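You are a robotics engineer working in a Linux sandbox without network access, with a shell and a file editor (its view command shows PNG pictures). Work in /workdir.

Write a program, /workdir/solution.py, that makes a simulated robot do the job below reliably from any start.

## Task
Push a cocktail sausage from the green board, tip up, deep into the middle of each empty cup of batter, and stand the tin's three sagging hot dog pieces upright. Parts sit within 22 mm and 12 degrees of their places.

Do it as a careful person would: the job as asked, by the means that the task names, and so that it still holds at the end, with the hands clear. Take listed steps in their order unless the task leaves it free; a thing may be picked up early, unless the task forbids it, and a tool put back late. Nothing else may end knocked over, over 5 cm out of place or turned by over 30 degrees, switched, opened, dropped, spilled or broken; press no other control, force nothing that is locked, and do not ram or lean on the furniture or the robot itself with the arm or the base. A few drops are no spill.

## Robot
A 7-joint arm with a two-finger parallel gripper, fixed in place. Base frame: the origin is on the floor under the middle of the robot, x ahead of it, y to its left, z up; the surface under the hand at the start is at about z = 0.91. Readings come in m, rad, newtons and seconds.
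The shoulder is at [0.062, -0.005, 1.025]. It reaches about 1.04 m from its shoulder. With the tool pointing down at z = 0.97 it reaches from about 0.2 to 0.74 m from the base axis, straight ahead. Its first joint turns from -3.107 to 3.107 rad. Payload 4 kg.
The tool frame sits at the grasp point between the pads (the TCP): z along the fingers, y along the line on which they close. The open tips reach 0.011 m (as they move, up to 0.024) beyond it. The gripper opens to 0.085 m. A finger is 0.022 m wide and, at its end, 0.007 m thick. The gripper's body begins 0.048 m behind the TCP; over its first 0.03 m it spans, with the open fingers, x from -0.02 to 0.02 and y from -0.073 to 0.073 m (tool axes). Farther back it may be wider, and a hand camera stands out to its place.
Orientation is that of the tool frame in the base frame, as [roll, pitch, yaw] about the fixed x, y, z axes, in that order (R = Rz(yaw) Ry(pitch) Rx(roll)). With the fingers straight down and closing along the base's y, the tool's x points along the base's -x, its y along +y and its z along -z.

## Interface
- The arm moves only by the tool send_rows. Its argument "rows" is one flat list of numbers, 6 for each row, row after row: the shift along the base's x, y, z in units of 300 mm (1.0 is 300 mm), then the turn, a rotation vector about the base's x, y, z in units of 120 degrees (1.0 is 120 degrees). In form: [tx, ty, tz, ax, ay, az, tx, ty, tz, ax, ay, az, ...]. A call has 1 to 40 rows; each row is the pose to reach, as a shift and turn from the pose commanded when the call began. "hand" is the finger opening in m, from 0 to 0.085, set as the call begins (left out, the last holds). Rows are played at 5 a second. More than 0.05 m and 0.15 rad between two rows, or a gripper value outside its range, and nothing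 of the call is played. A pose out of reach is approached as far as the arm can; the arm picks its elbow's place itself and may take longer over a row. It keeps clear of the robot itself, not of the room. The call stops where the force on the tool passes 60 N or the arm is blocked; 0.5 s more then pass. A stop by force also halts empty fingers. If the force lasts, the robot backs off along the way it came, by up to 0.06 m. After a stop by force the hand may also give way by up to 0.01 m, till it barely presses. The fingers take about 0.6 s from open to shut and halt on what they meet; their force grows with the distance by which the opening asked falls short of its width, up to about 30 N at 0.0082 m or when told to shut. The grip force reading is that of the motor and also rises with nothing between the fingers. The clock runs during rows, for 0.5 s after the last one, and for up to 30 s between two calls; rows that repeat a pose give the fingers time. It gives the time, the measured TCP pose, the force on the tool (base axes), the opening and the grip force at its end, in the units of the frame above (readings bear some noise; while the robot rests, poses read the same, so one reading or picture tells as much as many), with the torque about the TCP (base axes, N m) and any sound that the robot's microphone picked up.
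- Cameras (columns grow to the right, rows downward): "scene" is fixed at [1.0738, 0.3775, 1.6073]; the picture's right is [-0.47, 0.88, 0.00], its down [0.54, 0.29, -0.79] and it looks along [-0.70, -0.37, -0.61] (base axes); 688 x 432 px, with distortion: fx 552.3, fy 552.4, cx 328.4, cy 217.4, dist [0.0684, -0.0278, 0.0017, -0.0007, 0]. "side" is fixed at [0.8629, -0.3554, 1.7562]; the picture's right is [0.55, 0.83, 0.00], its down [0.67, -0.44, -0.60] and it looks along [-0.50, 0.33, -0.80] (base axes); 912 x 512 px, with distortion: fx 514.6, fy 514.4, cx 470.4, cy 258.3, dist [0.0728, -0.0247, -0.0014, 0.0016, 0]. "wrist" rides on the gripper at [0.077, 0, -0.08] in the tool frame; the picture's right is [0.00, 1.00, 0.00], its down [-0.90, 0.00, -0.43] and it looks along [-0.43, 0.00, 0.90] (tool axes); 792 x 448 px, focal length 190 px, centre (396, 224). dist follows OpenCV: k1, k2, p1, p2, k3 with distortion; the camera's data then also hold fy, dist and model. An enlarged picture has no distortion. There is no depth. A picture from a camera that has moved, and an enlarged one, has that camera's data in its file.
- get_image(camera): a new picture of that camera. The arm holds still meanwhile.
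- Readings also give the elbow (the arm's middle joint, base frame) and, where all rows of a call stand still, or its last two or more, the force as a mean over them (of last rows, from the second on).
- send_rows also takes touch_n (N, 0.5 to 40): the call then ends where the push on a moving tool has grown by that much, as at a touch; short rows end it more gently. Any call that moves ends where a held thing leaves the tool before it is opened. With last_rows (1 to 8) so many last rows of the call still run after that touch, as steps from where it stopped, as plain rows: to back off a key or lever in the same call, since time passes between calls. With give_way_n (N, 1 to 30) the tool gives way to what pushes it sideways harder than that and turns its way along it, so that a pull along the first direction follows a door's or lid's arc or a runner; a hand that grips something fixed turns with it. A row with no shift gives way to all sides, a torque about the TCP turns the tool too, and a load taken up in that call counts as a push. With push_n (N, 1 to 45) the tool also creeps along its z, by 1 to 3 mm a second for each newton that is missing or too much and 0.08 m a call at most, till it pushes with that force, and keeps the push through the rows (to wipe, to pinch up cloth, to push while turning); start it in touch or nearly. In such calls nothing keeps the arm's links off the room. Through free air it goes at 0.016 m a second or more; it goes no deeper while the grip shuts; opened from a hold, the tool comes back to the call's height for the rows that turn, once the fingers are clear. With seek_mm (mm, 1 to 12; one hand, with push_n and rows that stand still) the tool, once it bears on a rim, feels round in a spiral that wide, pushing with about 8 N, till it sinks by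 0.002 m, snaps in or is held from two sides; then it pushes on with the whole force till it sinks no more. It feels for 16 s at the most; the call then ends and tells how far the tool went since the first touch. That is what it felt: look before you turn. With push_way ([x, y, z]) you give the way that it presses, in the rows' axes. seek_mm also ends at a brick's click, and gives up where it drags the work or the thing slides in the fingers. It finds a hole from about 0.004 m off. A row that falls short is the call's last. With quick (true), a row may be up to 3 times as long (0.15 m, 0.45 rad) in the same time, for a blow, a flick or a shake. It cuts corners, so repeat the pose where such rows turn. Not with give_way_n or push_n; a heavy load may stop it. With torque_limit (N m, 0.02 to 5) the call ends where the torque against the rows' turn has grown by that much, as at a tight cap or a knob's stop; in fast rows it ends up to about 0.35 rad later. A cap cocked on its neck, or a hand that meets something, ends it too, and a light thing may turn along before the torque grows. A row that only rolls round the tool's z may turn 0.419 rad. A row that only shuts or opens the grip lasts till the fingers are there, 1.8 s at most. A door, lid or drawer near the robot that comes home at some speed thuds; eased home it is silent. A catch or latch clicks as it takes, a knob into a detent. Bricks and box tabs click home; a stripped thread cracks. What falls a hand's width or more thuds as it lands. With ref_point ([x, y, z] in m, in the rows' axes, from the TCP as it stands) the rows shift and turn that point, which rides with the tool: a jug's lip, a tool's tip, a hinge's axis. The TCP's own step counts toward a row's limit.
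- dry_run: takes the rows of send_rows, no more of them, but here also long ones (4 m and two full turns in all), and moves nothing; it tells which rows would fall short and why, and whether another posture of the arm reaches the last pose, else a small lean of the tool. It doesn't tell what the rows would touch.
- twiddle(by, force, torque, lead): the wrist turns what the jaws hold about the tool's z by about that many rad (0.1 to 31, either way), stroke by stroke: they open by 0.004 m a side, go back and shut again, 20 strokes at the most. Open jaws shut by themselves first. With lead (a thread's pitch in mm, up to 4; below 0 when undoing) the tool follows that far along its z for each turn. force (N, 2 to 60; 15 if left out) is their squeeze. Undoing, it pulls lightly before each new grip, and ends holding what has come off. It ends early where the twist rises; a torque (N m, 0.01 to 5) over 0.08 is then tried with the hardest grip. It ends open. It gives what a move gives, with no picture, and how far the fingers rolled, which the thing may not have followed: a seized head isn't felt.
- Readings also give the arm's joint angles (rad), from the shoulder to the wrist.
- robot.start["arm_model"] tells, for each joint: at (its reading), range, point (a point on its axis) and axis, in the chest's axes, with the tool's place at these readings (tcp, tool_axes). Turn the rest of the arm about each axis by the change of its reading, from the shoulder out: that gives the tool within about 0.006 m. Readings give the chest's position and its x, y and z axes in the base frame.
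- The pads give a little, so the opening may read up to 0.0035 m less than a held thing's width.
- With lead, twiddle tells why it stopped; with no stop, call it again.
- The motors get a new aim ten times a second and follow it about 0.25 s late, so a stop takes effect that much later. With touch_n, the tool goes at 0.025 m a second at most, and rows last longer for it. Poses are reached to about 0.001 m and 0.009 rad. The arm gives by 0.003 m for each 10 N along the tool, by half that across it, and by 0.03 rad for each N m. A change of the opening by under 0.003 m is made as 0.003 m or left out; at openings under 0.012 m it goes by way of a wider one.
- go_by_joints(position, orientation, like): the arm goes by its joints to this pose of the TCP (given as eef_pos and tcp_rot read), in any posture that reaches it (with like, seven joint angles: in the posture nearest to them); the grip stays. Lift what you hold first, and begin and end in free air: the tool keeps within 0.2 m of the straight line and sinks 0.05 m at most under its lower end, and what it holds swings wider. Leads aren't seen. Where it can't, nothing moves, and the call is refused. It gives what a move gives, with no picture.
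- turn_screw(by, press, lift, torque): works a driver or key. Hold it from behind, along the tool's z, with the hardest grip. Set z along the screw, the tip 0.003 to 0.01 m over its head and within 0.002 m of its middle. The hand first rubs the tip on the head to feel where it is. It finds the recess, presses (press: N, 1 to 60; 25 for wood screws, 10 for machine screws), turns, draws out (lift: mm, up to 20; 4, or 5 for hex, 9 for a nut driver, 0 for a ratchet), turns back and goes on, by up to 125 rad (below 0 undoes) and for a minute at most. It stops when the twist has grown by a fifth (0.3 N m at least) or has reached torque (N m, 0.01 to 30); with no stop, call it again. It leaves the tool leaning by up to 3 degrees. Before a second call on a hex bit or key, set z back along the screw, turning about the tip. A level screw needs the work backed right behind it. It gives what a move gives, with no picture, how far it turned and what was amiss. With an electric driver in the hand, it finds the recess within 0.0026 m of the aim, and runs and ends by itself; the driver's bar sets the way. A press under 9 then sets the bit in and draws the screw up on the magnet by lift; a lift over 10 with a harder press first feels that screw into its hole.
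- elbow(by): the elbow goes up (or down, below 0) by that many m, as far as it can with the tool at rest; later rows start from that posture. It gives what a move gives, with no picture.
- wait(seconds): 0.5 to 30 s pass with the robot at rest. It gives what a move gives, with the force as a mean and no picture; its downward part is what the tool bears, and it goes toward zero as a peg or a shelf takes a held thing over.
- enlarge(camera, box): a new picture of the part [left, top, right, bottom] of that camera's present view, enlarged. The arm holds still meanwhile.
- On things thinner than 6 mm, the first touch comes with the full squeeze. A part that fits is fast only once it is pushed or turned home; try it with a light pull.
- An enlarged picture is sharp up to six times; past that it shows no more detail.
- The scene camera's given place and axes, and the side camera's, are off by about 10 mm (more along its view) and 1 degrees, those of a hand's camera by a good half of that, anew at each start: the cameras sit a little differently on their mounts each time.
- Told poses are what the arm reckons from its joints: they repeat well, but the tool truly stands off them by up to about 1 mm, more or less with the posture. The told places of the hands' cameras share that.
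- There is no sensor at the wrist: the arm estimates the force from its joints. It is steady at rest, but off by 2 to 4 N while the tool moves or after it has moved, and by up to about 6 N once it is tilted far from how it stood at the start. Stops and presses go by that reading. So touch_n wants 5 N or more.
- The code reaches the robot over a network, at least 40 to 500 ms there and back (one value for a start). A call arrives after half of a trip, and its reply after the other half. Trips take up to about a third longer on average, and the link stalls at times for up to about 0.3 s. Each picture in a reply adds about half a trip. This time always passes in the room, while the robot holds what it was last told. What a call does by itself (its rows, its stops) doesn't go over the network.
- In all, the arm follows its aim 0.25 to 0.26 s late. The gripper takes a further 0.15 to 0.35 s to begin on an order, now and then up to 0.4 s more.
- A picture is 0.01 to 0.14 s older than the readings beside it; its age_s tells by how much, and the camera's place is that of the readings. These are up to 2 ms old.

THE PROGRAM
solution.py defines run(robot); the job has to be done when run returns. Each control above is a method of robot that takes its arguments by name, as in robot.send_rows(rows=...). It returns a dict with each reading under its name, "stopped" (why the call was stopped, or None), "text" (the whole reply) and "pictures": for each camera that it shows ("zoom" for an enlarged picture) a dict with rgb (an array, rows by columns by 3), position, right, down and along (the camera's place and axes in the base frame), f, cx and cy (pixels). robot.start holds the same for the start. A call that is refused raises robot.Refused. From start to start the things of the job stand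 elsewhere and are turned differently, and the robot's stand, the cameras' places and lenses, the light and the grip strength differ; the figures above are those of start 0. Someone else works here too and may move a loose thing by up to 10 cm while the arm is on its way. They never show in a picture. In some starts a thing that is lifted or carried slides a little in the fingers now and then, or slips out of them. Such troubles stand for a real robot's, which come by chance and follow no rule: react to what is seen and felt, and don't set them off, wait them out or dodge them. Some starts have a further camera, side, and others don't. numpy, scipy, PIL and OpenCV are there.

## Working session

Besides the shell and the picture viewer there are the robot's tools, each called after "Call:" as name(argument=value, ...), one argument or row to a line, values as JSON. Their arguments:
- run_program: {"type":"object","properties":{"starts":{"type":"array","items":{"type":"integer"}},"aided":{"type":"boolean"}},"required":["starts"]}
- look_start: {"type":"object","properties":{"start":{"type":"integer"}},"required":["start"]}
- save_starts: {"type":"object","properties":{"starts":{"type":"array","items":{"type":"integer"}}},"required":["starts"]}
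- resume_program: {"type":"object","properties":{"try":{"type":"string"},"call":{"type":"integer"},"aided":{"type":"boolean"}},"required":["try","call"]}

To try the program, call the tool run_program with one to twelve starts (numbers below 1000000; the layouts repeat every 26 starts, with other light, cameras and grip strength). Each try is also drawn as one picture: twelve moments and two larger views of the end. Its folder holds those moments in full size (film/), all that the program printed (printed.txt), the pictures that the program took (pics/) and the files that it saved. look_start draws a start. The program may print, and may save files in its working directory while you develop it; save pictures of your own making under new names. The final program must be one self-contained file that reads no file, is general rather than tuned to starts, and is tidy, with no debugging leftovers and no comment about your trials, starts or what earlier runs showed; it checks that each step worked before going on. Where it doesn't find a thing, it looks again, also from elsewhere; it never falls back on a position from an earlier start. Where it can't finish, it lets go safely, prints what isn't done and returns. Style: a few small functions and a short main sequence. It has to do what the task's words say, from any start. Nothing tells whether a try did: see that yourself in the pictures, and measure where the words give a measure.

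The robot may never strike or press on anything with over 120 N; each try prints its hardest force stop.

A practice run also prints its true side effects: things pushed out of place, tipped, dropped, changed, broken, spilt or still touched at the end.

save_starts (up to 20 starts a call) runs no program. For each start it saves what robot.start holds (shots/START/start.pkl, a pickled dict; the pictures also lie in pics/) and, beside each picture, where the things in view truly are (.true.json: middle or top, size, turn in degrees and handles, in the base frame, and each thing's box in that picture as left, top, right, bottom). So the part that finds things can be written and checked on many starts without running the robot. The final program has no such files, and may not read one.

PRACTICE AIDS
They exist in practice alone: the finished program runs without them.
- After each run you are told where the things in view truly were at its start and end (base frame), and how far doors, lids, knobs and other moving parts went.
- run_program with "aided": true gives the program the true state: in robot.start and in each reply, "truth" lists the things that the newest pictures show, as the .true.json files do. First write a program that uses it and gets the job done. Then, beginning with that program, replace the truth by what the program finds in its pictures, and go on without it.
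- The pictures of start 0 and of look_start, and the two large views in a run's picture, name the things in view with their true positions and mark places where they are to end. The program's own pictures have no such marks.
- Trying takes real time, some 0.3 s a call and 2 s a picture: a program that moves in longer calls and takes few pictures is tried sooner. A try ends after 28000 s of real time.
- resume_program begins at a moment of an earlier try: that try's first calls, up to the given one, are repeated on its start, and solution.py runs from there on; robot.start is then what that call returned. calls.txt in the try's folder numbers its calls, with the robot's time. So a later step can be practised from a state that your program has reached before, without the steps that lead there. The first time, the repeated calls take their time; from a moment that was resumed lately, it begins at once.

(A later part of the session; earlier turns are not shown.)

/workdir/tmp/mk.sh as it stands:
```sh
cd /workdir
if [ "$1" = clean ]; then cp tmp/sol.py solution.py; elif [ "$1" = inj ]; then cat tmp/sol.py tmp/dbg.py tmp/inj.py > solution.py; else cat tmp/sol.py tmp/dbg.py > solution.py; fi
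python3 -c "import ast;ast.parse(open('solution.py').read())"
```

```bash
cd /workdir && sed -n 1,420p tmp/sol.py
```

```text
"""Plants a cocktail sausage in each empty cup of batter and stands the hot dog pieces upright.

Things are found with the wrist camera, by their outlines in pictures from several sides. Poses are
4 x 4 matrices in the base frame. A sausage's or piece's pose sits at its tip, with z toward the tip.
"""
from collections import namedtuple
from contextlib import suppress
from functools import cached_property, partial
from itertools import islice, product

import cv2
import numpy as np
from scipy import ndimage
from scipy.optimize import least_squares
from scipy.spatial.transform import Rotation

UP = np.array([0.0, 0.0, 1.0])
COUNTER, CUP_FLOOR, BOARD, STRIPS, BATTER, RIM = 0.910, 0.912, 0.919, 0.931, 0.938, 0.941  # heights
CARRY_HEIGHT, LOOK_HEIGHT = 1.032, 1.12  # of a carried sausage's tip, of the tool while it looks
PLATE, BOWL = (0.119, 0.932), (0.153, 1.011)  # their rims' radius and height
WORK_RADIUS = 0.56  # red things farther than this from midway between board and tin are left alone
TIN_HALF_SIZE, CUP_RADIUS = np.array([0.172, 0.138]), 0.0345
CUPS = np.array([[0.0838 * i, 0.0866 * j, -0.0015] for i in (1.5, 0.5, -0.5, -1.5) for j in (-1, 0, 1)])
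LENGTH, WIDTH, THICKNESS = 0.046, 0.020, 0.009  # of a sausage; a piece is half as thick
SHOULDER, UPPER_ARM, FOREARM, HAND = np.array([0.06, 0, 1.025]), 0.4208, 0.3143, 0.3095
MAST = np.array([-0.065, 0.165, 0])  # the pole on the robot's stand
CAMERA, FINGERTIP = np.array([0.077, 0, -0.08]), 0.0235  # in the tool frame
CAMERA_AXES = np.array([[0, 1, 0], [-0.9023, 0, -0.431], [-0.431, 0, 0.9023]]).T
THREE_SIDES, ALL_SIDES = (0, 2.1, -2.1), (0, 1.25, 2.5, -2.5, -1.25)  # from which to look; 0 is the far side
FOCAL, CENTRE = 190, np.array([396, 224])

Body = namedtuple("Body", "pose shape")
Grip = namedtuple("Grip", "pose width play cost")
Plan = namedtuple("Plan", "cost grip start goal")


class Mishap(Exception):
    """A step did not work out."""


# Geometry

def turn(vector):
    return Rotation.from_rotvec(vector).as_matrix()


def frame(position=0, axes=np.eye(3)):
    pose = np.eye(4)
    pose[:3, 3], pose[:3, :3] = position, axes
    return pose


def apply(pose, points):
    return points @ pose[:3, :3].T + pose[:3, 3]


def unit(vectors):
    return vectors / np.linalg.norm(vectors, axis=-1, keepdims=True)


def heading(angle):
    return np.array([np.cos(angle), np.sin(angle), 0])


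def azimuth(vector):
    return np.arctan2(vector[1], vector[0])


def wrap(angle):
    return (angle + np.pi) % (2 * np.pi) - np.pi


def apart(a, b):
    """Level distance."""
    return np.linalg.norm(a[..., :2] - b[..., :2], axis=-1)


def swing(a, b):
    """The shortest rotation vector from one direction to another."""
    normal = np.cross(a, b)
    sine = np.linalg.norm(normal)
    return normal * np.arctan2(sine, a @ b) / max(sine, 1e-12)


def tilt(pose):
    return np.degrees(np.arccos(np.clip(pose[2, 2], -1, 1)))


def pointing(tip, axis):
    """The pose of a body along this axis, with its y level."""
    return frame(tip, turn(UP * azimuth(axis)) @ turn([0, np.arccos(np.clip(axis[2], -1, 1)), 0]))


def middle(pose):
    return apply(pose, -UP * LENGTH / 2)


def spine(pose):
    """Points along a body's axis, from its tip."""
    return apply(pose, np.outer(np.linspace(0, -LENGTH, 12), UP))


def grid(low, high, step):
    ticks = [np.arange(a, b + 1e-9, step, dtype=np.float32) for a, b in zip(low, high)]
    return np.stack(np.meshgrid(*ticks, indexing="ij"), -1)


def surface(section):
    """Points on a round-nosed rod of this cross-section."""
    nose = np.linspace(0, np.pi / 2, 8)
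    rings = [*zip(np.sin(nose), 0.012 * (np.cos(nose) - 1)), *product([1], np.linspace(-0.016, -LENGTH, 8))]
    return np.array([[scale * x, scale * y, z] for scale, z in rings for x, y in section])


COMPASS = np.array([heading(a) for a in np.radians(np.arange(0, 360, 45))])
CIRCLE = 0.0097 * np.array([heading(a)[:2] for a in np.radians(np.arange(0, 360, 15))])
SAUSAGE = surface(CIRCLE)
PIECE = surface(CIRCLE[:13] * [1, 0.9]) - [0, THICKNESS / 2, 0]
# Outlines about a nose's centre, in metres: sideways, ahead in the picture, across the cut end, along the axis.
ARC = [0.0097 * heading(a)[:2] for a in np.linspace(0, np.pi, 9)]
NOSE_LOOP = np.c_[CIRCLE[::2], np.zeros((12, 2))]
SAUSAGE_LOOP = np.array([*([x, y, 0, 0] for x, y in ARC), [-0.0097, 0, 0, -0.012], [-0.0097, 0, 0, -0.024],
                         *([-x, 0, y, -0.0355] for x, y in ARC[1:-1]), [0.0097, 0, 0, -0.024], [0.0097, 0, 0, -0.012]])
END_FOR_END = frame(-UP * LENGTH, np.diag([1, -1, -1]))


# The arm

def tool_axes(yaw, lean):
    """Fingers down with the camera toward yaw, then tipped by a level rotation vector."""
    return turn(lean) @ turn(UP * yaw) @ np.diag([1.0, -1, -1])


def joints(pose):
    """The joint angles for a tool pose, with the elbow on top."""
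    wrist = apply(pose, -UP * HAND) - SHOULDER
    elbow = np.arccos(np.clip((wrist @ wrist - UPPER_ARM**2 - FOREARM**2) / (2 * UPPER_ARM * FOREARM), -1, 1))
    shoulder = (np.arctan2(np.hypot(*wrist[:2]), wrist[2])
                - np.arctan2(FOREARM * np.sin(elbow), UPPER_ARM + FOREARM * np.cos(elbow)))
    hand = (turn(UP * azimuth(wrist)) @ turn([0, shoulder + elbow, 0])).T @ pose[:3, :3] * [-1, -1, 1]
    return np.array([azimuth(wrist), shoulder, 0, elbow, -azimuth(hand[:, 2]),
                     np.arccos(np.clip(hand[2, 2], -1, 1)), -np.arctan2(hand[2, 1], -hand[2, 0])])


def cramp(pose):
    """Above zero where the arm nears the mast, or where the upper arm stands so steeply that the elbow may wander."""
    mast_gap = apart(np.linspace(SHOULDER, apply(pose, -UP * HAND), 15), MAST).min()
    return 15 * max(0, 0.1 - mast_gap) + 10 * max(0, 0.08 - joints(pose)[1])


def route(start, end, step=0.04, pivot=np.zeros(3)):
    """Tool poses that take the pivot along a straight line without winding up the wrist."""
    def coordinates(pose):
        lean = swing(-UP, pose[:3, 2])
        ahead = joints(pose)[0]
        return np.r_[apply(pose, pivot), ahead + wrap(azimuth(turn(-lean) @ pose[:3, 0]) - ahead), lean]

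    a, b = coordinates(start), coordinates(end)
    angle = abs(b[3] - a[3]) + np.linalg.norm(b[4:] - a[4:])
    count = int(max(np.linalg.norm(b[:3] - a[:3]) / step, angle / min(0.1, 15 * step))) + 1
    return [frame(c[:3], tool_axes(c[3], c[4:])) @ frame(-pivot) for c in np.linspace(a, b, count + 1)[1:]]


def beyond_hand(x, y):
    """Whether the wrist camera sees past the hand in this direction."""
    return y < 0.11 + 0.9 * np.maximum(0, abs(x) - 0.47)


def directions(pose, target, size):
    """Where the wrist camera at a tool pose has the bounds of a round region, per unit of focal length."""
    bounds = np.r_[target + size * COMPASS - UP * 0.015, target + size * COMPASS + UP * 0.025]
    seen = (apply(np.linalg.inv(pose), bounds) - CAMERA) @ CAMERA_AXES
    return seen[:, :2] / seen[:, 2:]


class Arm:
    def __init__(self, robot):
        self.robot, self.reply = robot, robot.start
        self.aim, self.missed = self.pose, []

    @property
    def pose(self):
        return frame(self.reply["eef_pos"], Rotation.from_euler("xyz", self.reply["tcp_rot"]).as_matrix())

    def reaches(self, pose):
        """Whether a pose is clear of the arm's limits, the mast, and poses that it has failed to reach."""
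        q, hand = joints(pose), apply(pose, np.outer(np.linspace(-HAND, 0, 4), UP))
        return (abs(q[0]) < 2 and 0.5 < q[3] < 2.42 and np.cos(q[4]) * np.sin(q[5]) > 0.2 and q[5] < 1.98
                and abs(q[6]) < 2.6 and apart(hand, SHOULDER).min() > 0.13 and apart(hand, MAST).min() > 0.16
                and all(np.linalg.norm((pose - other) * [1, 1, 1, 3]) > 0.35 for other in self.missed))

    def play(self, poses, **options):
        """Goes through the poses and tells whether it got to their end."""
        for first in range(0, len(poses), 20):
            part = poses[first:first + 20]
            rows = [np.r_[(pose - self.aim)[:3, 3] / 0.3,
                          Rotation.from_matrix(pose[:3, :3] @ self.aim[:3, :3].T).as_rotvec() / np.radians(120)]
                    for pose in part]
            self.reply = self.robot.send_rows(rows=np.concatenate(rows).tolist(), **options)
            self.aim = self.pose if self.reply["stopped"] else part[-1]
            if self.reply["stopped"]:
                return False
        return True

    def move(self, pose, step=0.04, pivot=np.zeros(3), **options):
        """Moves through free air."""
        if not self.play(route(self.aim, pose, step, pivot) + [pose] * 2, **options):
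            raise Mishap(self.reply["stopped"])
        if np.linalg.norm((self.pose - pose)[:3, 3]) > 0.005:
            self.aim = self.pose
            self.missed.append(pose)
            raise Mishap("the arm fell short")

    def feel(self, pose, step=0.004, pivot=np.zeros(3), tries=2):
        """Moves slowly, as far as the pose, a slip, or a touch that comes again; returns the distance left."""
        width = self.reply["gripper_width"]
        for _ in range(tries):
            self.play(route(self.aim, pose, step, pivot) + [pose], touch_n=7)
            left = np.linalg.norm((self.aim - pose)[:3, 3])
            if left < 0.002 or self.reply["gripper_width"] < width - 0.002:
                break
        return left

    def rise(self, height):
        """Lifts the tool to at least this height, drawing it in as far as its reach requires."""
        if self.aim[2, 3] < height - 0.005:
            inward = -heading(azimuth(self.aim[:3, 3] - SHOULDER))
            ends = [frame(UP * (height - self.aim[2, 3]) + pull * inward) @ self.aim for pull in np.arange(0, 0.2, 0.01)]
            self.move(next(filter(self.reaches, ends), ends[0]))

    def fly(self, pose):
        """Goes to a pose high above the counter, by the joints as far as they can, to keep the elbow on top."""
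        self.rise(1.09)
        aside = frame(SHOULDER, turn(0.3 * UP * (0.7 - joints(pose)[0]))) @ frame(-SHOULDER) @ pose
        home = frame(SHOULDER + 0.35 * heading(0.7) + 0.1 * UP, tool_axes(0.7, 0 * UP))
        for stop in (pose, aside, home):
            with suppress(self.robot.Refused):
                self.reply = self.robot.go_by_joints(
                    position=stop[:3, 3].tolist(), like=joints(stop).tolist(),
                    orientation=Rotation.from_matrix(stop[:3, :3]).as_euler("xyz").tolist())
                self.aim = self.pose if self.reply["stopped"] else stop
                break
        self.move(pose)

    def set_hand(self, opening):
        self.play([self.aim] * 5, hand=opening)

    def holds(self, width):
        return abs(self.reply["gripper_width"] - width) < 0.0027 and self.reply["grasp_force"] > 3

    def picture(self, target=None, size=0.0):
        """The wrist camera's whole picture, or the part around a target, enlarged."""
        if target is None:
            return self.robot.get_image(camera="wrist")["pictures"]["wrist"]
        pixels = np.clip(directions(self.pose, target, size) * FOCAL + CENTRE, 0, 2 * CENTRE).astype(int)
        box = [*pixels.min(0).tolist(), *pixels.max(0).tolist()]
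        return self.robot.enlarge(camera="wrist", box=box)["pictures"]["zoom"]

    def viewpoints(self, target, size, side, yaw, spread):
        """Tool poses from which the wrist camera sees a region from about that side, the best first."""
        ahead = azimuth(target - SHOULDER)
        wanted = np.r_[target[:2], LOOK_HEIGHT + max(0, size - 0.06)] + spread * heading(ahead + side)
        leans = [tool_axes(ahead + yaw, lean * np.cross(heading(ahead), UP)) for lean in np.arange(-0.2, 1, 0.1)]
        shifts = grid([-0.39, -0.39, 0], [0.39, 0.39, 0], 0.03).reshape(-1, 3)
        for shift, axes in product(shifts[np.linalg.norm(shifts, axis=1).argsort()], leans):
            pose = frame(wanted + shift - axes @ CAMERA * [1, 1, 0], axes)
            x, y = directions(pose, target, size).T
            if beyond_hand(x, y).all() and y.min() > -1 and self.reaches(pose) and not cramp(pose):
                yield pose

    def look(self, target, size, side, yaw=0.0, spread=0.2):
        for pose in islice(self.viewpoints(target, size, side, yaw, spread), 3):
            with suppress(Mishap):
                self.fly(pose)
                return self.picture(target, size)
        raise Mishap("something is out of the camera's reach")


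# Seeing

class View:
    """A wrist picture, with the counter's colour and the camera's seat on its mount allowed for."""

    def __init__(self, picture, white, mount):
        self.picture = picture
        self.colour = np.log(cv2.GaussianBlur(picture["rgb"].astype(np.float32), (0, 0), 0.7) + 8) - white
        self.redness = self.colour @ np.float32([1, -1.25, 0.25])
        self.focal, self.centre = picture["f"], np.array([picture["cx"], picture["cy"]]) - 0.5
        self.clear = beyond_hand(*((np.indices(self.redness.shape).T[..., ::-1] - self.centre) / self.focal).T)
        self.seat(mount)

    def seat(self, mount):
        told = np.array([self.picture[key] for key in ("right", "down", "along")]).T
        self.axes, self.eye = told @ turn(mount[:3]), self.picture["position"] + told @ mount[3:]

    def project(self, points):
        seen = (points - self.eye) @ self.axes
        return seen[..., :2] / np.maximum(seen[..., 2:], 1e-3) * self.focal + self.centre

    def pixel_size(self, points):
        return np.linalg.norm(points - self.eye, axis=-1) / self.focal

    def sample(self, image, points):
        """An image's values at a grid of points in the room; NaN where they are out of sight."""
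        pixels = self.project(points).astype(np.float32).reshape(len(points), -1, 2)
        image = np.where(self.clear, image, np.nan).astype(np.float32)
        return cv2.remap(image, pixels, None, cv2.INTER_LINEAR, borderValue=np.nan).reshape(points.shape[:-1])

    @cached_property
    def edge_distance(self):
        red = cv2.morphologyEx(np.uint8(self.redness > 0.19), cv2.MORPH_OPEN, np.ones((5, 5)))
        meat = np.uint8(ndimage.binary_fill_holes(red))
        inside, outside = (cv2.distanceTransform(mask, cv2.DIST_L2, 5) - 0.5 for mask in (meat, 1 - meat))
        return cv2.GaussianBlur(np.where(meat, -inside, outside), (0, 0), 1)

    @cached_property
    def edges(self):
        """Each pixel's edge as a complex number, up to 1 in size, at twice the angle of its normal."""
        dy, dx = np.gradient(cv2.GaussianBlur(self.colour, (0, 0), 1), axis=(0, 1))
        return ((dx + 1j * dy) ** 2).mean(2) / ((dx**2 + dy**2).mean(2) + 0.01**2)

    def off_meat(self, points, slack=0.0):
        """How many millimetres the points appear outside the outline of the meat."""
        scale = 1000 * self.pixel_size(points)
        pixels = self.project(points) + slack / scale[:, None]
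        return scale * ndimage.map_coordinates(self.edge_distance, pixels.T[::-1], order=1, mode="nearest")

    def outline(self, body, floor):
        """Evenly spaced points of a body's outline, without its foot, which mirrors what it stands on."""
        pixels = self.project(apply(body.pose, body.shape)).astype(np.float32)
        hull = cv2.convexHull(pixels, returnPoints=False)[:, 0]
        hull = np.r_[hull, hull[0]]
        along = np.r_[0, np.cumsum(np.linalg.norm(np.diff(pixels[hull], axis=0), axis=1))]
        spaced = np.linspace(0, along[-1], 60, endpoint=False)
        points = np.array([np.interp(spaced, along, column) for column in body.shape[hull].T]).T
        placed = apply(body.pose, points)
        high = placed[:, 2] >= np.clip(floor, placed[:, 2].max() - 0.028, np.percentile(placed[:, 2], 80))
        return points[high & (abs(self.project(placed) - CENTRE) < CENTRE - 2).all(1)]

    def shows(self, body):
        """Whether there is meat where the body's upper part should be."""
        points = apply(body.pose, body.shape)
        return np.mean(self.off_meat(points[points[:, 2] >= np.median(points[:, 2])]) < 4) > 0.9

    def ring_match(self, patch, radius):
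        """How well the edges run along a circle about each point of a level grid."""
        step = apart(patch[0, 0], patch[1, 0])
        ticks = step * np.arange(-int(radius / step) - 6, int(radius / step) + 7)
        offsets = ticks[:, None] + 1j * ticks
        ring = np.exp(-0.5 * ((abs(offsets) - radius) / (1.3 * step)) ** 2)
        kernel = ring / ring.sum() * np.exp(2j * np.angle(offsets))
        dx, dy = np.nan_to_num(np.gradient(self.sample(self.colour.mean(2), patch)))
        edges = (dx + 1j * dy) ** 2 / (dx**2 + dy**2 + 0.03**2)
        return sum(cv2.filter2D(part(edges).astype(np.float32), -1, part(kernel).copy()) for part in (np.real, np.imag))


def counter_colour(views):
    colours = np.concatenate([view.colour[view.clear][::7] for view in views])
    brightness = colours.sum(1)
    return np.median(colours[brightness > np.percentile(brightness, 60)], 0)


def tin_pose(tin):
    return frame([tin[0], tin[1], RIM], turn(UP * tin[2]))


def search_tin(views, plane, step):
    """The x, y and turn at which the pattern of cups best fits round patches of batter."""
    radius = np.linalg.norm(grid([-0.044] * 2, [0.044] * 2, step), axis=-1)
    batter, metal = radius < 0.024, (radius > 0.035) & (radius < 0.044)
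    total = count = 0
    for view in views:
        yellow = view.sample(view.colour @ [0.5, 0.5, -1], plane)
        seen = cv2.erode(np.uint8(np.isfinite(yellow)), np.ones(radius.shape))
        contrast = cv2.filter2D(np.nan_to_num(yellow), -1, batter / batter.sum() - metal / metal.sum())
        total, count = total + seen * contrast, count + seen
    likeness, found = total / np.maximum(count, 1), []
    for yaw in np.radians(np.arange(-90, 90, 2)):
        shifts = np.round(CUPS @ turn(UP * yaw).T / step).astype(int)
        score = sum(np.roll(likeness, -shift[:2], (0, 1)) for shift in shifts)
        found.append((np.r_[plane.reshape(-1, 3)[score.argmax(), :2], yaw], score.max()))
    return max(found, key=lambda match: match[1])[0]


def sight_rims(view, cups):
    """The cups whose rims show near their expected places, each with the point at which its middle is seen."""
    span, sightings = np.array([0.054, 0.054, 0]), []
    for index, cup in enumerate(cups):
        patch = grid(cup - span, cup + span, 0.001)[:, :, 0]
        score = view.ring_match(patch, CUP_RADIUS)[40:-40, 40:-40]
        if score.max() > 0.2 and np.isnan(view.sample(view.redness, patch)).mean() < 0.35:
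            peak = np.maximum(score - 0.8 * score.max(), 0)
            sightings.append((index, np.einsum("ij,ijk", peak, patch[40:-40, 40:-40]) / peak.sum()))
    return sightings


def fit_tin(views, tin, mount):
    """Refines the tin's place together with the camera's seat on its mount."""
    def misfit(x):
        for view in views:
            view.seat(x[3:])
        cups = apply(tin_pose(x), CUPS)
        errors = [(view.project(cups[cup]) - pixel) * view.pixel_size(cups[cup]) for view, cup, pixel in sightings]
        return np.r_[np.ravel(errors) / 0.0005, x[3:6] / 0.01, x[6:] / 0.005]

    unknowns = np.r_[tin, mount]
    for _ in range(2):
        sightings = [(view, cup, view.project(point)) for view in views
                     for cup, point in sight_rims(view, apply(tin_pose(unknowns), CUPS))]
        unknowns = least_squares(misfit, unknowns, loss="soft_l1", x_scale=0.01).x
    if len({cup for _, cup, _ in sightings}) < len(CUPS) or np.median(abs(misfit(unknowns))) > 2:
        raise Mishap("the tin's cups can't be made out")
    return unknowns[:3], unknowns[3:]


def share(views, plane, test):
    """At each point, the share of the views whose colour there passes a test."""
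    samples = np.array([view.sample(test(view), plane) for view in views])
    return np.nansum(samples, 0) / np.maximum(np.isfinite(samples).sum(0), 1)
```

```bash
cd /workdir && sed -n 420,935p tmp/sol.py
```

```text
def find_board(views, plane):
    """Points on the largest green patch."""
    labels, count = ndimage.label(ndimage.binary_fill_holes(share(views, plane, lambda v: v.redness < -0.25) > 0.4))
    if not count:
        raise Mishap("the green board is not to be seen")
    return plane[labels == 1 + np.bincount(labels.ravel())[1:].argmax()]


def find_rims(views, plane, tin):
    """Points just outside the rims of the plate and of the bowl of batter beside the tin."""
    yellow = share(views, plane + UP * BATTER, lambda v: (v.colour @ [0, 1, -1] > 0.3) & (abs(v.redness) < 0.19))
    bowl_like = np.minimum(ndimage.gaussian_filter(yellow, 10), 0.2) * (abs(apart(plane, tin) - 0.35) < 0.1)
    circle, rims = np.array([heading(angle) for angle in np.radians(np.arange(360))]), []
    for (radius, height), weight, margin in ((PLATE, 1, 0.002), (BOWL, bowl_like, 0.008)):
        score = weight * sum(view.ring_match(plane + UP * height, radius) for view in views)
        rims.append(plane.reshape(-1, 3)[score.argmax()] + UP * (height + margin) + circle * (radius + margin))
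    return np.concatenate(rims)


def carve(views, low, high, step, level):
    """Clumps of points that look like meat from all sides."""
    points = grid(low, high, step)
    red = seen = deep_red = 0
    for view in views:
        redness = view.sample(view.redness, points)
        red, deep_red, seen = red + (redness > level), deep_red + (redness > 0.35), seen + np.isfinite(redness)
    labels, count = ndimage.label((red >= 2) & (red >= 0.8 * seen))
    sizes = np.bincount(labels.ravel()) * step**3
    cores = np.unique(labels[(deep_red >= 2) & (deep_red >= 0.6 * seen)])
    return [points[labels == k].astype(float) for k in cores if k and sizes[k] > 6e-7]


def fit_body(views, body, floor):
    """Moves a body till its outline lies on that of the meat; returns the misfit (mm) and the body."""
    def nudged(x):
        return frame(body.pose[:3, 3] + x[:3] / 1000, turn(x[3:6] / 20) @ body.pose[:3, :3])

    def misfit(x):
        pose = nudged(x)
        return np.concatenate([view.off_meat(apply(pose, outline), slack)
                               for view, outline, slack in zip(views, outlines, x[6:].reshape(-1, 2))])

    x = np.zeros(6 + 2 * len(views))
    for scale in (3, 1.5, 0.7, 0.4):
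        outlines = [view.outline(body, floor) for view in views]
        prior = np.r_[np.full(6, 0.02), np.full(2 * len(views), scale)]
        for _ in range(4):
            error = misfit(x)
            slopes = np.array([(misfit(x + dx) - error) / 0.1 for dx in 0.1 * np.eye(len(x))])
            weighted = slopes / (1 + (error / scale) ** 2)
            x -= np.linalg.solve(weighted @ slopes.T + np.diag(prior + 0.3), weighted @ error + prior * x)
        body, x[:6] = Body(nudged(x), body.shape), 0
    return np.minimum(abs(np.r_[misfit(x), 2]), 2).mean(), body


def guesses(clump, shape):
    """Poses from which to start fitting a body to a clump."""
    centre = clump.mean(0)
    axis = np.linalg.svd(clump - centre, full_matrices=False)[2][0]
    axis *= np.copysign(1, axis[2])
    axes = [axis, UP] + ([-axis] if shape is SAUSAGE and axis[2] < 0.7 else [])
    spins = [0] if shape is SAUSAGE else np.radians([0, 90, 180, 270])
    return [pointing(centre + way * ((clump - centre) @ way).max(), way) @ frame(0, turn(UP * spin))
            for way, spin in product(axes, spins)]


def distinct(fits):
    """The well-fitting bodies without those that overlap a better one; tip down has to fit clearly better."""
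    bodies = []
    for error, body in sorted(fits, key=lambda fit: fit[0] * (1.5 if tilt(fit[1].pose) > 130 else 1)):
        gaps = [np.linalg.norm(spine(other.pose) - spine(body.pose)[2:7, None], axis=-1).min() for other in bodies]
        above_ground = apply(body.pose, body.shape)[:, 2].min() > COUNTER - 0.005
        if error < 0.9 and above_ground and min(gaps, default=1) > 0.008:
            bodies.append(body)
    return bodies


def edge_match(views, loop, noses, axes):
    """How well the pictures' edges run along the outlines of sausages with these nose centres and axes."""
    total = 0
    for view in views:
        sight = unit(noses - view.eye)
        side = unit(np.cross(axes, sight))
        face = np.cross(side, axes) * np.sign(np.sum(sight * axes, -1, keepdims=True))
        points = noses[..., None, :] + loop @ np.stack([side, np.cross(sight, side), face, axes], -2)
        pixels = view.project(points) @ [1, 1j]
        along = np.roll(pixels, 1, -1) - np.roll(pixels, -1, -1)
        edges = view.sample(view.edges.real, points) + 1j * view.sample(view.edges.imag, points)
        total -= np.nan_to_num(edges * np.conj(along / abs(along)) ** 2).real.mean(-1)
    return total / len(views)


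def search_by_edges(views, low, high):
    """The best match for a sausage among meat of its own colour: its score and its pose."""
    points, random = grid(low, high, 0.0025), np.random.default_rng(0)
    red = sum(view.sample(view.redness, points) > 0.19 for view in views) >= len(views) - 1
    roundness = red * edge_match(views, NOSE_LOOP, points, np.broadcast_to(UP, points.shape))
    peaks = roundness == ndimage.maximum_filter(roundness, 3)
    noses = np.repeat(points[peaks][np.argsort(-roundness[peaks])[:40]], 400, axis=0)
    axes = unit(random.normal(size=noses.shape))
    for spread in 0.75 ** np.arange(9):
        sunk = np.minimum(noses, noses - 0.028 * axes)[:, 2] < COUNTER + 0.008
        scores = edge_match(views, SAUSAGE_LOOP, noses, axes) - sunk
        best = np.repeat(np.argsort(-scores)[:60], 40)
        noses = noses[best] + 0.001 * spread * random.normal(size=(len(best), 3))
        axes = unit(axes[best] + 0.08 * spread * random.normal(size=noses.shape))
    return scores.max(), pointing(noses[0] + 0.0105 * axes[0], axes[0])


class Scene:
    """What is known of the counter: the tin, and as points the board, the rims, the plate's strips and other meat."""

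    def __init__(self, arm):
        self.arm, self.white, self.mount, self.doubted = arm, 0, np.zeros(6), False
        self.tin = self.board = self.rims = self.strips = self.piece_cups = None
        self.meat = []
        self.finished = {}  # for each cup that was seen to be in order, the bodies in it

    @property
    def cups(self):
        return apply(tin_pose(self.tin), CUPS)

    def view(self, picture):
        return View(picture, self.white, self.mount)

    def on_tin(self, points):
        return (abs(apply(np.linalg.inv(tin_pose(self.tin)), points)[..., :2]) < TIN_HALF_SIZE).all(-1)

    def meat_in(self, cup):
        return sum(np.sum(apart(clump, self.cups[cup]) < 0.025) for clump in self.meat if clump[:, 2].min() < 0.95) > 20

    def open_cups(self):
        """The cups that still need a sausage, the empty ones that are farthest from the board first."""
        cups = set(range(len(CUPS))) - {*self.piece_cups, *self.finished}
        return sorted(cups, key=lambda cup: (self.meat_in(cup), -apart(self.cups[cup], self.board.mean(0))))

    def astray(self, points):
        """Whether meat at these points is outside the cups that already have theirs."""
        return apart(points[..., None, :], self.cups[[*self.piece_cups, *self.finished]]).min(-1, initial=1) > 0.04

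    def loose(self):
        """The middles of the clumps that may be sausages not yet in place: on the tin first, then the tallest."""
        clumps = [clump[self.astray(clump)] for clump in self.meat]
        clumps = [clump for clump in clumps if len(clump) > 50 and clump[:, 2].min() < RIM + 0.005]
        clumps.sort(key=lambda clump: (not self.on_tin(clump.mean(0)), -np.percentile(clump[:, 2], 80)))
        return [clump.mean(0) for clump in clumps]

    def forget(self, spot, radius):
        self.meat = [clump for clump in self.meat if apart(clump.mean(0), spot) > radius]

    def finish(self, cup, bodies):
        self.meat += [apply(body.pose, body.shape) for body in bodies]
        self.finished[cup] = bodies

    def survey(self, shift=0.0):
        """Looks over the whole counter."""
        pictures = []
        for bearing, (radius, lean) in zip(shift + np.linspace(-0.5, 1.25, 8), [(0.41, -0.1), (0.6, 0.3)] * 4):
            axes = tool_axes(bearing, lean * np.cross(heading(bearing), UP))
            self.arm.fly(frame(SHOULDER + radius * heading(bearing) + 0.255 * UP - axes @ CAMERA, axes))
            pictures.append(self.arm.picture())
        self.white = counter_colour([View(picture, 0, self.mount) for picture in pictures])
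        plane = grid([-0.3, -0.6, 0], [1.0, 0.95, 0], 0.004)[:, :, 0]
        closer = self.measure_tin(search_tin([self.view(picture) for picture in pictures], plane + UP * BATTER, 0.004))
        views = [self.view(picture) for picture in pictures]
        self.board, self.rims = find_board(views, plane + UP * BOARD), find_rims(views + closer, plane, self.tin)
        centre = (self.board.mean(0)[:2] + self.tin[:2]) / 2
        clumps = carve(views, [*centre - WORK_RADIUS, COUNTER + 0.004], [*centre + WORK_RADIUS, 0.98], 0.004, 0.25)
        clumps = [clump for clump in clumps if apart(clump.mean(0), centre) < WORK_RADIUS]
        if not clumps:
            raise Mishap("no meat is to be seen")
        *self.meat, pile = sorted(clumps, key=lambda clump: np.sum(clump[:, 2] < STRIPS))
        self.strips = pile[pile[:, 2] < STRIPS]
        if self.piece_cups is None:
            self.piece_cups = [cup for cup in range(len(CUPS)) if self.meat_in(cup)]

    def measure_tin(self, rough):
        """Looks at the tin more closely and checks that finished cups are still as they were; returns the views."""
        before = rough if self.tin is None else self.tin
        rough[2] = before[2] + wrap(2 * (rough[2] - before[2])) / 2
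        views = [self.view(self.arm.look(tin_pose(rough)[:3, 3], 0.16, side, yaw, spread))
                 for side, yaw, spread in ((1.5, 1.5, 0.04), (0, 0, 0.1), (np.pi, 0, 0.1), (-1.5, -1.5, 0.04))]
        self.tin, self.mount = fit_tin(views, rough, self.mount)
        shift = tin_pose(self.tin) @ np.linalg.inv(tin_pose(before))
        for cup, bodies in list(self.finished.items()):
            self.finished[cup] = [Body(shift @ body.pose, body.shape) for body in bodies]
            if not all(view.shows(body) for view in views for body in self.finished[cup]):
                del self.finished[cup]
        return views

    def tin_in_place(self):
        """Whether the cups' rims show where they should; a doubt is not raised twice running, as a survey settles it."""
        errors = [apart(self.cups[cup], point) for cup, point in sight_rims(self.view(self.arm.picture()), self.cups)]
        self.doubted = not self.doubted and np.sum(np.less(errors, 0.008)) <= len(errors) / 2
        return not self.doubted

    def examine(self, spot, shape, expected=()):
        """Looks at a spot from several sides; returns the bodies there, the nearest first."""
        sides = THREE_SIDES if shape is SAUSAGE else ALL_SIDES
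        views = [self.view(self.arm.look(spot, 0.05, side)) for side in sides]
        floor = BATTER if self.on_tin(spot) else COUNTER
        clumps = carve(views, [*spot[:2] - 0.05, floor + 0.004], [*spot[:2] + 0.05, 0.99], 0.0015, 0.19)
        starts = [pose for clump in clumps for pose in guesses(clump, shape)] + list(expected)
        fits = [fit_body(views, Body(pose, shape), floor) for pose in starts]
        if shape is SAUSAGE:
            fits += [fit_body(views, Body(body.pose @ END_FOR_END, shape), floor) for _, body in fits]
        bodies = distinct(fits)
        return sorted(map(self.settled, bodies), key=lambda body: apart(middle(body.pose), spot))

    def search_plate(self):
        """A sausage that has fallen among the strips, if there is one."""
        centre = self.strips.mean(0)
        views = [self.view(self.arm.look(centre, 0.1, side)) for side in ALL_SIDES]
        score, pose = search_by_edges(views, [*centre[:2] - 0.105, 0.921], [*centre[:2] + 0.105, 0.968])
        if score > 0.58:
            self.forget(middle(pose), 0.02)
            return Body(pose, SAUSAGE)

    def settled(self, body):
        """The body squared with the board or the counter, if it seems to stand or lie on one."""
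        centre, axis = middle(body.pose), body.pose[:3, 2]
        if self.on_tin(centre):
            return body
        if tilt(body.pose) < 20:
            return Body(frame(apply(body.pose, -UP * 0.012) + UP * 0.012), body.shape)
        for height in (COUNTER + WIDTH / 2, BOARD + WIDTH / 2):
            if abs(tilt(body.pose) - 90) < 6 and abs(centre[2] - height) < 0.004:
                return Body(pointing([*body.pose[:2, 3], height], heading(azimuth(axis))), body.shape)
        return Body(pointing(body.pose[:3, 3], axis), body.shape)


# Planning

def grip_pose(depth, pitch, spin=0.0, aside=0.0, ahead=0.0):
    """The tool's pose in a body's frame, with the fingertips this deep below the body's tip."""
    axes = turn(UP * spin) @ turn([0, pitch, 0]) @ np.diag([1.0, -1, -1])
    return frame(-UP * depth, axes) @ frame([aside, 0, ahead - FINGERTIP])


def sausage_grips():
    for pitch, (depth, extra) in product(np.radians(np.arange(-170, 181, 10)), [(0.02, 0), (0.015, 2), (0.03, 2)]):
        ahead = (0.0075 - 0.011 * abs(np.cos(pitch))) / abs(np.sin(pitch)) if abs(np.sin(pitch)) > 0.72 else 0
        pose = grip_pose(depth if abs(pitch) < 2 else LENGTH - depth, pitch, ahead=ahead)
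        yield Grip(pose, WIDTH, 0.016, 2 * pitch**2 + extra)


def piece_grips():
    for quarter, pitch, aside, depth in product(range(4), np.radians(np.arange(-30, 31, 7.5)),
                                                (-0.007, -0.004, 0, 0.004, 0.007), (0.014, 0.018)):
        by_edges = quarter % 2
        cost = 0.3 * by_edges + pitch**2 + (aside / 0.012) ** 2 + 80 * (0.018 - depth)
        yield Grip(grip_pose(depth, pitch, quarter * np.pi / 2, aside), WIDTH if by_edges else THICKNESS, 0.01, cost)


def hand_boxes(opening):
    """The hand's parts as least x, greatest x, half-width and foremost z; each extends backward."""
    return np.array([[-0.011, 0.011, opening / 2 + 0.007, FINGERTIP], [-0.009, 0.009, opening / 2 + 0.014, 0.018],
                     [-0.02, 0.02, opening / 2 + 0.03, -0.01], [-0.02, 0.02, 0.073, -0.048],
                     [-0.06, 0.04, 0.04, -0.066], [0, 0.1, 0.018, -0.07], [-0.048, 0.078, 0.048, -0.125]])


class Site:
    """Body poses to choose from, each with a cost of its own, and what the hand must keep off there."""

    def __init__(self, scene, options, bodies=()):
        self.arm, self.options = scene.arm, list(options)
        top = apply(tin_pose(scene.tin), grid([*-TIN_HALF_SIZE, 0], [*TIN_HALF_SIZE, 0], 0.003).reshape(-1, 3))
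        top = top[apart(top[:, None], scene.cups).min(1) > CUP_RADIUS - 0.002]
        meat = np.concatenate([np.zeros((0, 3)), *scene.meat, *(apply(body.pose, body.shape) for body in bodies)])
        centre = np.mean([pose[:3, 3] for pose, _ in self.options], axis=0)
        *self.obstacles, self.strips = [points[apart(points, centre) < 0.22]
                                        for points in (np.r_[top, scene.board, scene.rims], meat, scene.strips)]

    def cost(self, pose, opening):
        """How poor a place this is for the hand; infinite if it is out of reach or would touch something."""
        def distances(points):
            x, y, z = apply(np.linalg.inv(pose), points).T
            outside = [np.maximum(x0 - x, x - x1), abs(y) - half, z - front]
            return np.sqrt(sum(np.maximum(part, 0) ** 2 for part in outside).min(0))

        if not all(map(self.arm.reaches, (pose, pose @ frame(-UP * 0.05), frame(UP * 0.07) @ pose))):
            return np.inf
        x0, x1, half, front = hand_boxes(opening).T[..., None]
        drops = np.minimum(x0 * pose[2, 0], x1 * pose[2, 0]) - half * abs(pose[2, 1]) + front * pose[2, 2]
        gaps = [pose[2, 3] + drops.min() - COUNTER, *(distances(points).min(initial=1) for points in self.obstacles)]
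        if min(gaps) < 0.001:
            return np.inf
        strain = 0.05 * joints(pose)[6] ** 2 + (1 + pose[2, 2]) + cramp(frame(UP * 0.07) @ pose)
        return strain + sum(3 * np.exp(-gap / 0.004) for gap in gaps) + 0.1 * np.sum(distances(self.strips) < 0.001)

    def best(self, grip, play):
        """The least cost of using a grip here, and the body pose that has it."""
        costs = [extra + self.cost(pose @ grip.pose, grip.width + play) for pose, extra in self.options]
        return min(costs), self.options[int(np.argmin(costs))][0]


def plan(grips, origin, destination):
    """The best way to take a body from one site to another; its cost is infinite if there is none."""
    best = Plan(np.inf, None, None, None)
    for grip in sorted(grips, key=lambda grip: grip.cost):
        if grip.cost < best.cost:
            taking, start = origin.best(grip, grip.play)
            if grip.cost + taking < best.cost:
                leaving, goal = destination.best(grip, grip.play / 2)
                best = min(best, Plan(grip.cost + taking + leaving, grip, start, goal), key=lambda way: way.cost)
    return best


def spun(pose, count=24):
    """A round body's poses about its own axis, at no cost."""
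    return [(pose @ frame(0, turn(UP * angle)), 0) for angle in np.arange(count) * 2 * np.pi / count]


def cup_site(scene, cup):
    return Site(scene, spun(frame([*scene.cups[cup][:2], CUP_FLOOR + LENGTH + 0.001])))


def board_spots(scene):
    centre = scene.board.mean(0)
    along = np.linalg.svd(scene.board - centre, full_matrices=False)[2][0]
    return [centre + offset * along for offset in (0, -0.07, 0.07)]


def standing_site(scene):
    return Site(scene, [option for spot in board_spots(scene) for option in spun(frame(spot + UP * LENGTH))])


def lying_site(scene):
    """Lying on the board, at the cost of being stood up from there."""
    standing, options = standing_site(scene), []
    for spot, way in product(board_spots(scene), COMPASS):
        poses = spun(pointing(spot + UP * WIDTH / 2 + way * LENGTH / 2, way), 2)
        onward = plan(sausage_grips(), Site(scene, poses), standing).cost
        options += [(pose, onward) for pose, _ in poses]
    return Site(scene, options)


def plan_sausage(scene, body, others, cup):
    """A way into the cup; failing that, a way to stand the sausage on the board, or to lay it there."""
    scene.strips = scene.strips[apart(scene.strips[:, None], spine(body.pose)[1:]).min(1) > 0.014]
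    origin = Site(scene, spun(body.pose), others)
    sites = [partial(cup_site, cup=cup), standing_site, lying_site]
    for site in sites if tilt(body.pose) < 45 else sites[1:]:
        way = plan(sausage_grips(), origin, site(scene))
        if way.grip:
            return way
    raise Mishap("no grip fits a sausage")


def upright_goals(pose, cup):
    """A leaning body's pose after turning upright about its part in the batter, with small shifts."""
    length = np.clip((pose[2, 3] - 0.928) / pose[2, 2], 0.025, 0.045)
    pivot = apply(pose, -UP * length)
    axes = turn(swing(pose[:3, 2], UP)) @ pose[:3, :3]
    shifts = [np.zeros(3), *0.003 * COMPASS, *0.006 * COMPASS]
    return [(frame(pivot + shift + UP * (length - 0.005), axes),
             100 * np.linalg.norm(shift) + 300 * max(0, apart(pivot + shift, cup) - 0.016)) for shift in shifts]


def plan_straightening(scene, body, others, cup):
    way = plan(piece_grips(), Site(scene, [(body.pose, 0)], others), Site(scene, upright_goals(body.pose, cup), others))
    if not way.grip:
        raise Mishap("no grip fits a sagging piece")
    return way


# Handling

def take(scene, body, way):
    """Closes the fingers on a body, after a last look that it is still there; returns the grip that it got."""
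    arm, grip, pose = scene.arm, way.grip, way.start @ way.grip.pose
    near = pose @ frame(-UP * 0.05)
    arm.move(frame(UP * max(0.01, 1.04 - near[2, 3])) @ near, hand=grip.width + grip.play)
    arm.move(near)
    arm.missed.append(pose)
    if not scene.view(arm.picture(middle(body.pose), 0.04)).shows(body):
        raise Mishap("it is no longer where it was seen")
    if arm.feel(pose) > 0.005:
        raise Mishap("the fingers met something")
    arm.set_hand(grip.width - 0.005)
    if not arm.holds(grip.width):
        raise Mishap("the grip missed")
    arm.missed.pop()
    return grip._replace(pose=np.linalg.inv(way.start) @ arm.aim)


def let_go(arm, opening):
    arm.set_hand(opening)
    arm.move(arm.aim @ frame(-UP * 0.05), step=0.01)


def carry(arm, grip, goal):
    """Carries the held sausage low over the counter till it hangs above its goal."""
    def raised(body_pose):
        height = CARRY_HEIGHT - LENGTH * (1 - body_pose[2, 2]) / 2
        return frame(UP * (height - body_pose[2, 3])) @ body_pose @ grip.pose

    tip = np.linalg.inv(grip.pose)
    arm.move(raised(arm.aim @ tip), step=0.02)
    arm.move(raised(goal), step=0.03, pivot=tip[:3, 3])
    if not arm.holds(grip.width):
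        raise Mishap("the sausage slipped out")


def shift_sausage(scene, body, others, cup):
    """Pushes a sausage into a cup, or sets it on the board if it has to be turned; returns its new pose."""
    arm, way = scene.arm, plan_sausage(scene, body, others, cup)
    grip = take(scene, body, way)
    carry(arm, grip, way.goal)
    if scene.on_tin(middle(way.goal)) and not scene.tin_in_place():
        raise Mishap("the tin has been moved")
    arm.move(frame(UP * 0.04) @ way.goal @ grip.pose, step=0.015)
    arm.feel(way.goal @ grip.pose, step=0.003)
    let_go(arm, grip.width + 0.75 * grip.play)
    return way.goal


def plant(scene, spot):
    """Handles the sausage at a spot till it is seen to stand deep in the middle of a cup."""
    expected = []
    for _ in range(6):
        bodies = [body for body in scene.examine(spot, SAUSAGE, expected) if scene.astray(middle(body.pose))]
        scene.forget(spot, 0.02)
        if not bodies:
            return
        body, cup = bodies[0], scene.open_cups()[0]
        scene.forget(middle(body.pose), 0.02)
        if scene.on_tin(middle(body.pose)):
            cup = min(scene.open_cups(), key=lambda cup: apart(scene.cups[cup], middle(body.pose)))
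        if (tilt(body.pose) < 8 and body.pose[2, 3] < CUP_FLOOR + LENGTH + 0.006
                and apart(middle(body.pose), scene.cups[cup]) < 0.008):
            return scene.finish(cup, [body])
        expected = [shift_sausage(scene, body, bodies[1:], cup)]
        spot = middle(expected[0])
    raise Mishap("a sausage won't stand in its cup")


def fill_cups(scene, idle):
    """Plants the loose sausages. After idle rounds it also searches the plate, and later passes over the first few."""
    skip = max(0, idle - 3)
    while scene.open_cups() and scene.loose()[skip:]:
        plant(scene, scene.loose()[skip])
    if scene.open_cups() and idle and (body := scene.search_plate()):
        plant(scene, middle(shift_sausage(scene, body, [], scene.open_cups()[0])))


def straighten(scene, body, way):
    """Turns a piece upright in the batter and pushes it to the cup's floor; returns its new pose."""
    arm, grip, goal = scene.arm, take(scene, body, way), way.goal
    arm.feel(goal @ grip.pose, pivot=apply(np.linalg.inv(grip.pose), -UP * 0.035))
    arm.feel(frame(UP * (CUP_FLOOR + LENGTH + 0.002 - goal[2, 3])) @ goal @ grip.pose, step=0.0015, tries=1)
    arm.play([frame(UP * 0.001) @ arm.pose])
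    end = arm.pose @ np.linalg.inv(grip.pose)
    let_go(arm, grip.width + grip.play / 2)
    return end


def stand_pieces(scene, cup):
    """Handles the two pieces in a cup till both are seen to stand upright."""
    centre, expected = scene.cups[cup], []
    for _ in range(5):
        bodies = [body for body in scene.examine(centre, PIECE, expected)
                  if apart(apply(body.pose, -UP * 0.04), centre) < CUP_RADIUS]
        if len(bodies) < 2:
            raise Mishap("the pieces in a cup can't be made out")
        scene.forget(centre, 0.042)
        worst, *others = sorted(bodies, key=lambda body: -tilt(body.pose))
        if tilt(worst.pose) < 12:
            return scene.finish(cup, bodies)
        straightened = straighten(scene, worst, plan_straightening(scene, worst, others, centre))
        expected = [straightened] + [body.pose for body in others]
    raise Mishap("a piece won't stay upright")


def free_hand(scene):
    """Lets go after a mishap; a sausage that hangs in the air is first set down, on the board if possible."""
    arm = scene.arm
    if arm.holds(WIDTH):
        if arm.aim[2, 3] > 1:
            meat = np.concatenate([scene.cups, *scene.meat])
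            spot = max(board_spots(scene), key=lambda spot: apart(meat, spot).min())
            with suppress(Mishap):
                arm.fly(frame([*spot[:2], 1.09], arm.aim[:3, :3]))
        arm.feel(frame([*arm.aim[:2, 3], BOARD], arm.aim[:3, :3]), tries=1)
    if arm.aim[2, 3] < 1.02:
        let_go(arm, min(0.085, arm.reply["gripper_width"] + 0.008))


def report(scene):
    for cup in sorted(set(range(len(CUPS))) - set(scene.finished)):
        job = "its pieces stood upright" if cup in (scene.piece_cups or ()) else "an upright sausage"
        print(f"Not done: cup {cup + 1} was not seen with {job}.")


def run(robot):
    scene, most, idle = Scene(Arm(robot)), 0, 0
    while idle < 6:
        try:
            free_hand(scene)
            scene.survey(shift=(0, 0.12, -0.12)[idle % 3])
            if len(scene.finished) == len(CUPS):
                break
            fill_cups(scene, idle)
            if not scene.open_cups() or idle > 3:
                for cup in np.roll([cup for cup in scene.piece_cups if cup not in scene.finished], -idle):
                    stand_pieces(scene, int(cup))
        except (Mishap, robot.Refused) as mishap:
            print("Looking again:", mishap)
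        idle = 0 if len(scene.finished) > most else idle + 1
        most = max(most, len(scene.finished))
    with suppress(Mishap, robot.Refused):
        free_hand(scene)
        scene.arm.rise(LOOK_HEIGHT)
    report(scene)
```

```bash
cd /workdir && cat tmp/dbg.py tmp/inj.py tmp/ed.py; ls runs | tail -30
```

```text
# ---- tracing ----
import time as _time, pickle as _pickle, warnings as _w
np.set_printoptions(precision=1, suppress=True, linewidth=200)
_S = {}
def _t(): return '%.0f' % _S['arm'].reply['time']
def _b(p): return 'tip %s mid %s tilt %.1f dir %.0f xyaw %.0f' % (p[:3,3]*1000, middle(p)*1000, tilt(p), np.degrees(azimuth(p[:3,2])), np.degrees(azimuth(p[:3,0])))
def _wrap(owner, name, after):
    f = getattr(owner, name) if owner else globals()[name]
    def g(*a, **k):
        t0 = _time.process_time(); r = f(*a, **k); after(r, a, k, _time.process_time() - t0); return r
    if owner: setattr(owner, name, g)
    else: globals()[name] = g
_n = [0]
class _Robot:
    def __init__(s, r): s.r = r; s.start = r.start; s.Refused = r.Refused
    def __getattr__(s, name):
        def g(**k):
            _n[0] += 1
            try: r = getattr(s.r, name)(**k)
            except s.r.Refused as e:
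                print('   [%d] refused' % _n[0], name, e, np.round(k.get('position', 0), 2), np.round(k.get('like', 0), 1), _S['arm'].reply['joint angles']); _n[0] -= 1; raise
            if r.get('truth'): _S['truth'] = r['truth']
            if r.get('stopped'): print('   [%d] STOP' % _n[0], r['stopped'][:110], r['contact_force'], r['gripper_width'], r['eef_pos'])
            if 'sound' in r['text'].lower() or 'thud' in r['text'] or 'heard' in r['text']: print('   [%d] SOUND' % _n[0], r['text'].replace('\n', ' | '))
            return r
        return g
def _truth(p, r=0.06):
    for t in _S.get('truth') or []:
        if apart(np.array(t['centre']), p) < r: print('      truth', t['name'][:7], t['centre'], 'tilt', t.get('tilt'), 'yaw', t.get('yaw'), t.get('foot_top_z'))
def _survey(r, a, k, dt):
    s = a[0]; print(_t(), '[%d] survey tin' % _n[0], s.tin[:2]*1000, '%.1f' % np.degrees(s.tin[2]), 'mount', np.degrees(s.mount[:3]), s.mount[3:]*1000, 'board', s.board.mean(0)*1000, len(s.board), 'rims', apply(np.linalg.inv(tin_pose(s.tin)), s.rims.reshape(2,-1,3).mean(1))[:,:2].ravel()*1000, 'open', s.open_cups(), 'finished', sorted(s.finished), 'cpu %.0f' % dt)
    print('    clumps', [(len(c), *np.round(c.mean(0)*1000).astype(int).tolist()) for c in s.meat], 'loose', len(s.loose()))
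def _examine(r, a, k, dt):
    print(_t(), '[%d] examine' % _n[0], a[1]*1000, 'cpu %.1f' % dt, 'errs', _S.pop('errs'))
    for b in r: print('     ', _b(b.pose))
    _truth(a[1])
def _plan(r, a, k, dt):
    c, g, s, e = r
    print('   plan cost %.2f w %.0f gcost %.2f pitch %.0f' % (c, g.width*1000, g.cost, 180-tilt(g.pose)), 'tip in tool', np.linalg.inv(g.pose)[:3,3]*1000, 'q', joints(s@g.pose)[[3,4,5,6]], joints(e@g.pose)[[3,4,5,6]], 'to', _b(e), 'cpu %.1f' % dt)
def _feel(r, a, k, dt):
    arm = a[0]; print('   [%d] feel' % _n[0], '%.1f' % (r*1000), 'err', (arm.pose-a[1])[:3,3]*1000, 'F', arm.reply['contact_force'], 'w', arm.reply['gripper_width'], arm.reply['grasp_force'], 'dq', np.array(arm.reply['joint angles'])-joints(arm.pose))
_wrap(Scene, 'survey', _survey); _wrap(Scene, 'examine', _examine); _wrap(None, 'plan_sausage', _plan); _wrap(None, 'plan_straightening', _plan); _wrap(Arm, 'feel', _feel)
_wrap(None, 'distinct', lambda r, a, k, dt: _S.update(errs=sorted(round(float(f[0]), 2) for f in a[0])[:8]))
_wrap(Arm, 'holds', lambda r, a, k, dt: print('   [%d] holds' % _n[0], r, a[0].reply['gripper_width'], a[0].reply['grasp_force']))
def _shows(r, a, k, dt):
    p = apply(a[1].pose, a[1].shape); print('   [%d] shows' % _n[0], r, np.percentile(a[0].off_meat(p[p[:, 2] >= np.median(p[:, 2])]), [50, 90, 100]))
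_wrap(View, 'shows', _shows)
_wrap(None, 'sight_rims', lambda r, a, k, dt: _S.update(rim=np.array([apart(a[1][i], p) for i, p in r])))
def _tin(r, a, k, dt):
    print('   [%d] tin_in_place' % _n[0], r, _S['rim']*1000); _truth(a[0].arm.pose[:3,3], 0.03)
_wrap(Scene, 'tin_in_place', _tin)
_wrap(None, 'search_by_edges', lambda r, a, k, dt: print('   [%d] edges %.2f' % (_n[0], r[0]), _b(r[1]), 'cpu %.0f' % dt))
_init = Arm.__init__
def _i(s, r): _init(s, r); _S['arm'] = s
Arm.__init__ = _i
_run = run
def run(robot):
    import io, contextlib, traceback
    buf = io.StringIO()
    with contextlib.redirect_stdout(buf):
        try: _run(_Robot(robot))
        except Exception: traceback.print_exc(file=buf)
        _r = robot.get_image(camera='wrist')
        for t in _r.get('truth') or []: print('      final', t['name'][:7], t['centre'], 'tilt', t.get('tilt'), t.get('yaw'), t.get('foot_top_z'))
    open('trace.txt', 'w').write(buf.getvalue())
    print('\n'.join(l for l in buf.getvalue().splitlines() if l[:1].isalpha() or 'REFUSED' in l)[-400:])


# ---- injected drops ----
_carry = carry; _c = [0]
def carry(arm, grip, goal):
    _c[0] += 1
    if _c[0] not in (2, 5, 8): return _carry(arm, grip, goal)
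    rng = np.random.default_rng(int(abs(arm.robot.start['eef_pos'][0]) * 1e5) + _c[0] + SEED)
    def raised(p): return frame(UP * (CARRY_HEIGHT - LENGTH * (1 - p[2, 2]) / 2 - p[2, 3])) @ p @ grip.pose
    tip = np.linalg.inv(grip.pose); arm.move(raised(arm.aim @ tip), step=0.02)
    path = route(arm.aim, raised(goal), 0.03, tip[:3, 3]); k = int(len(path) * rng.uniform(0.1, 1.0)); k = max(0, k - 3)
    if k: arm.play(path[:k])
    arm.play(path[k:] + [path[-1]] * 3, hand=0.026); arm.set_hand(0.015)
    print('Dropped on purpose near', np.round((path[min(k + 3, len(path) - 1)] @ tip)[:2, 3], 2).tolist())
    if not arm.holds(grip.width): raise Mishap("the sausage slipped out")
SEED = 0
class Ed:
    def __init__(e,f='/workdir/tmp/sol.py'): e.f=f; e.s=open(f).read()
    def rep(e,a,b):
        assert e.s.count(a)==1,(e.s.count(a),a); e.s=e.s.replace(a,b)
    def between(e,a,b,new):
        assert e.s.count(a)==1,(e.s.count(a),a); i=e.s.index(a); j=e.s.index(b,i) if b else len(e.s); e.s=e.s[:i]+new+e.s[j:]
    def save(e): open(e.f,'w').write(e.s)
012_start14
012_start16
012_start21
012_start24
012_start5
013_start10
013_start11
013_start16
014_start0
014_start13
014_start3
014_start4
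014_start7
014_start8
015_start16
015_start36
015_start37
015_start39
015_start43
015_start45
015_start48
015_start49
016_start16
016_start26
016_start27
016_start28
016_start29
016_start30
016_start33
016_start34
```

```bash
cd /workdir && sh tmp/mk.sh
```

```text
(no output)
```

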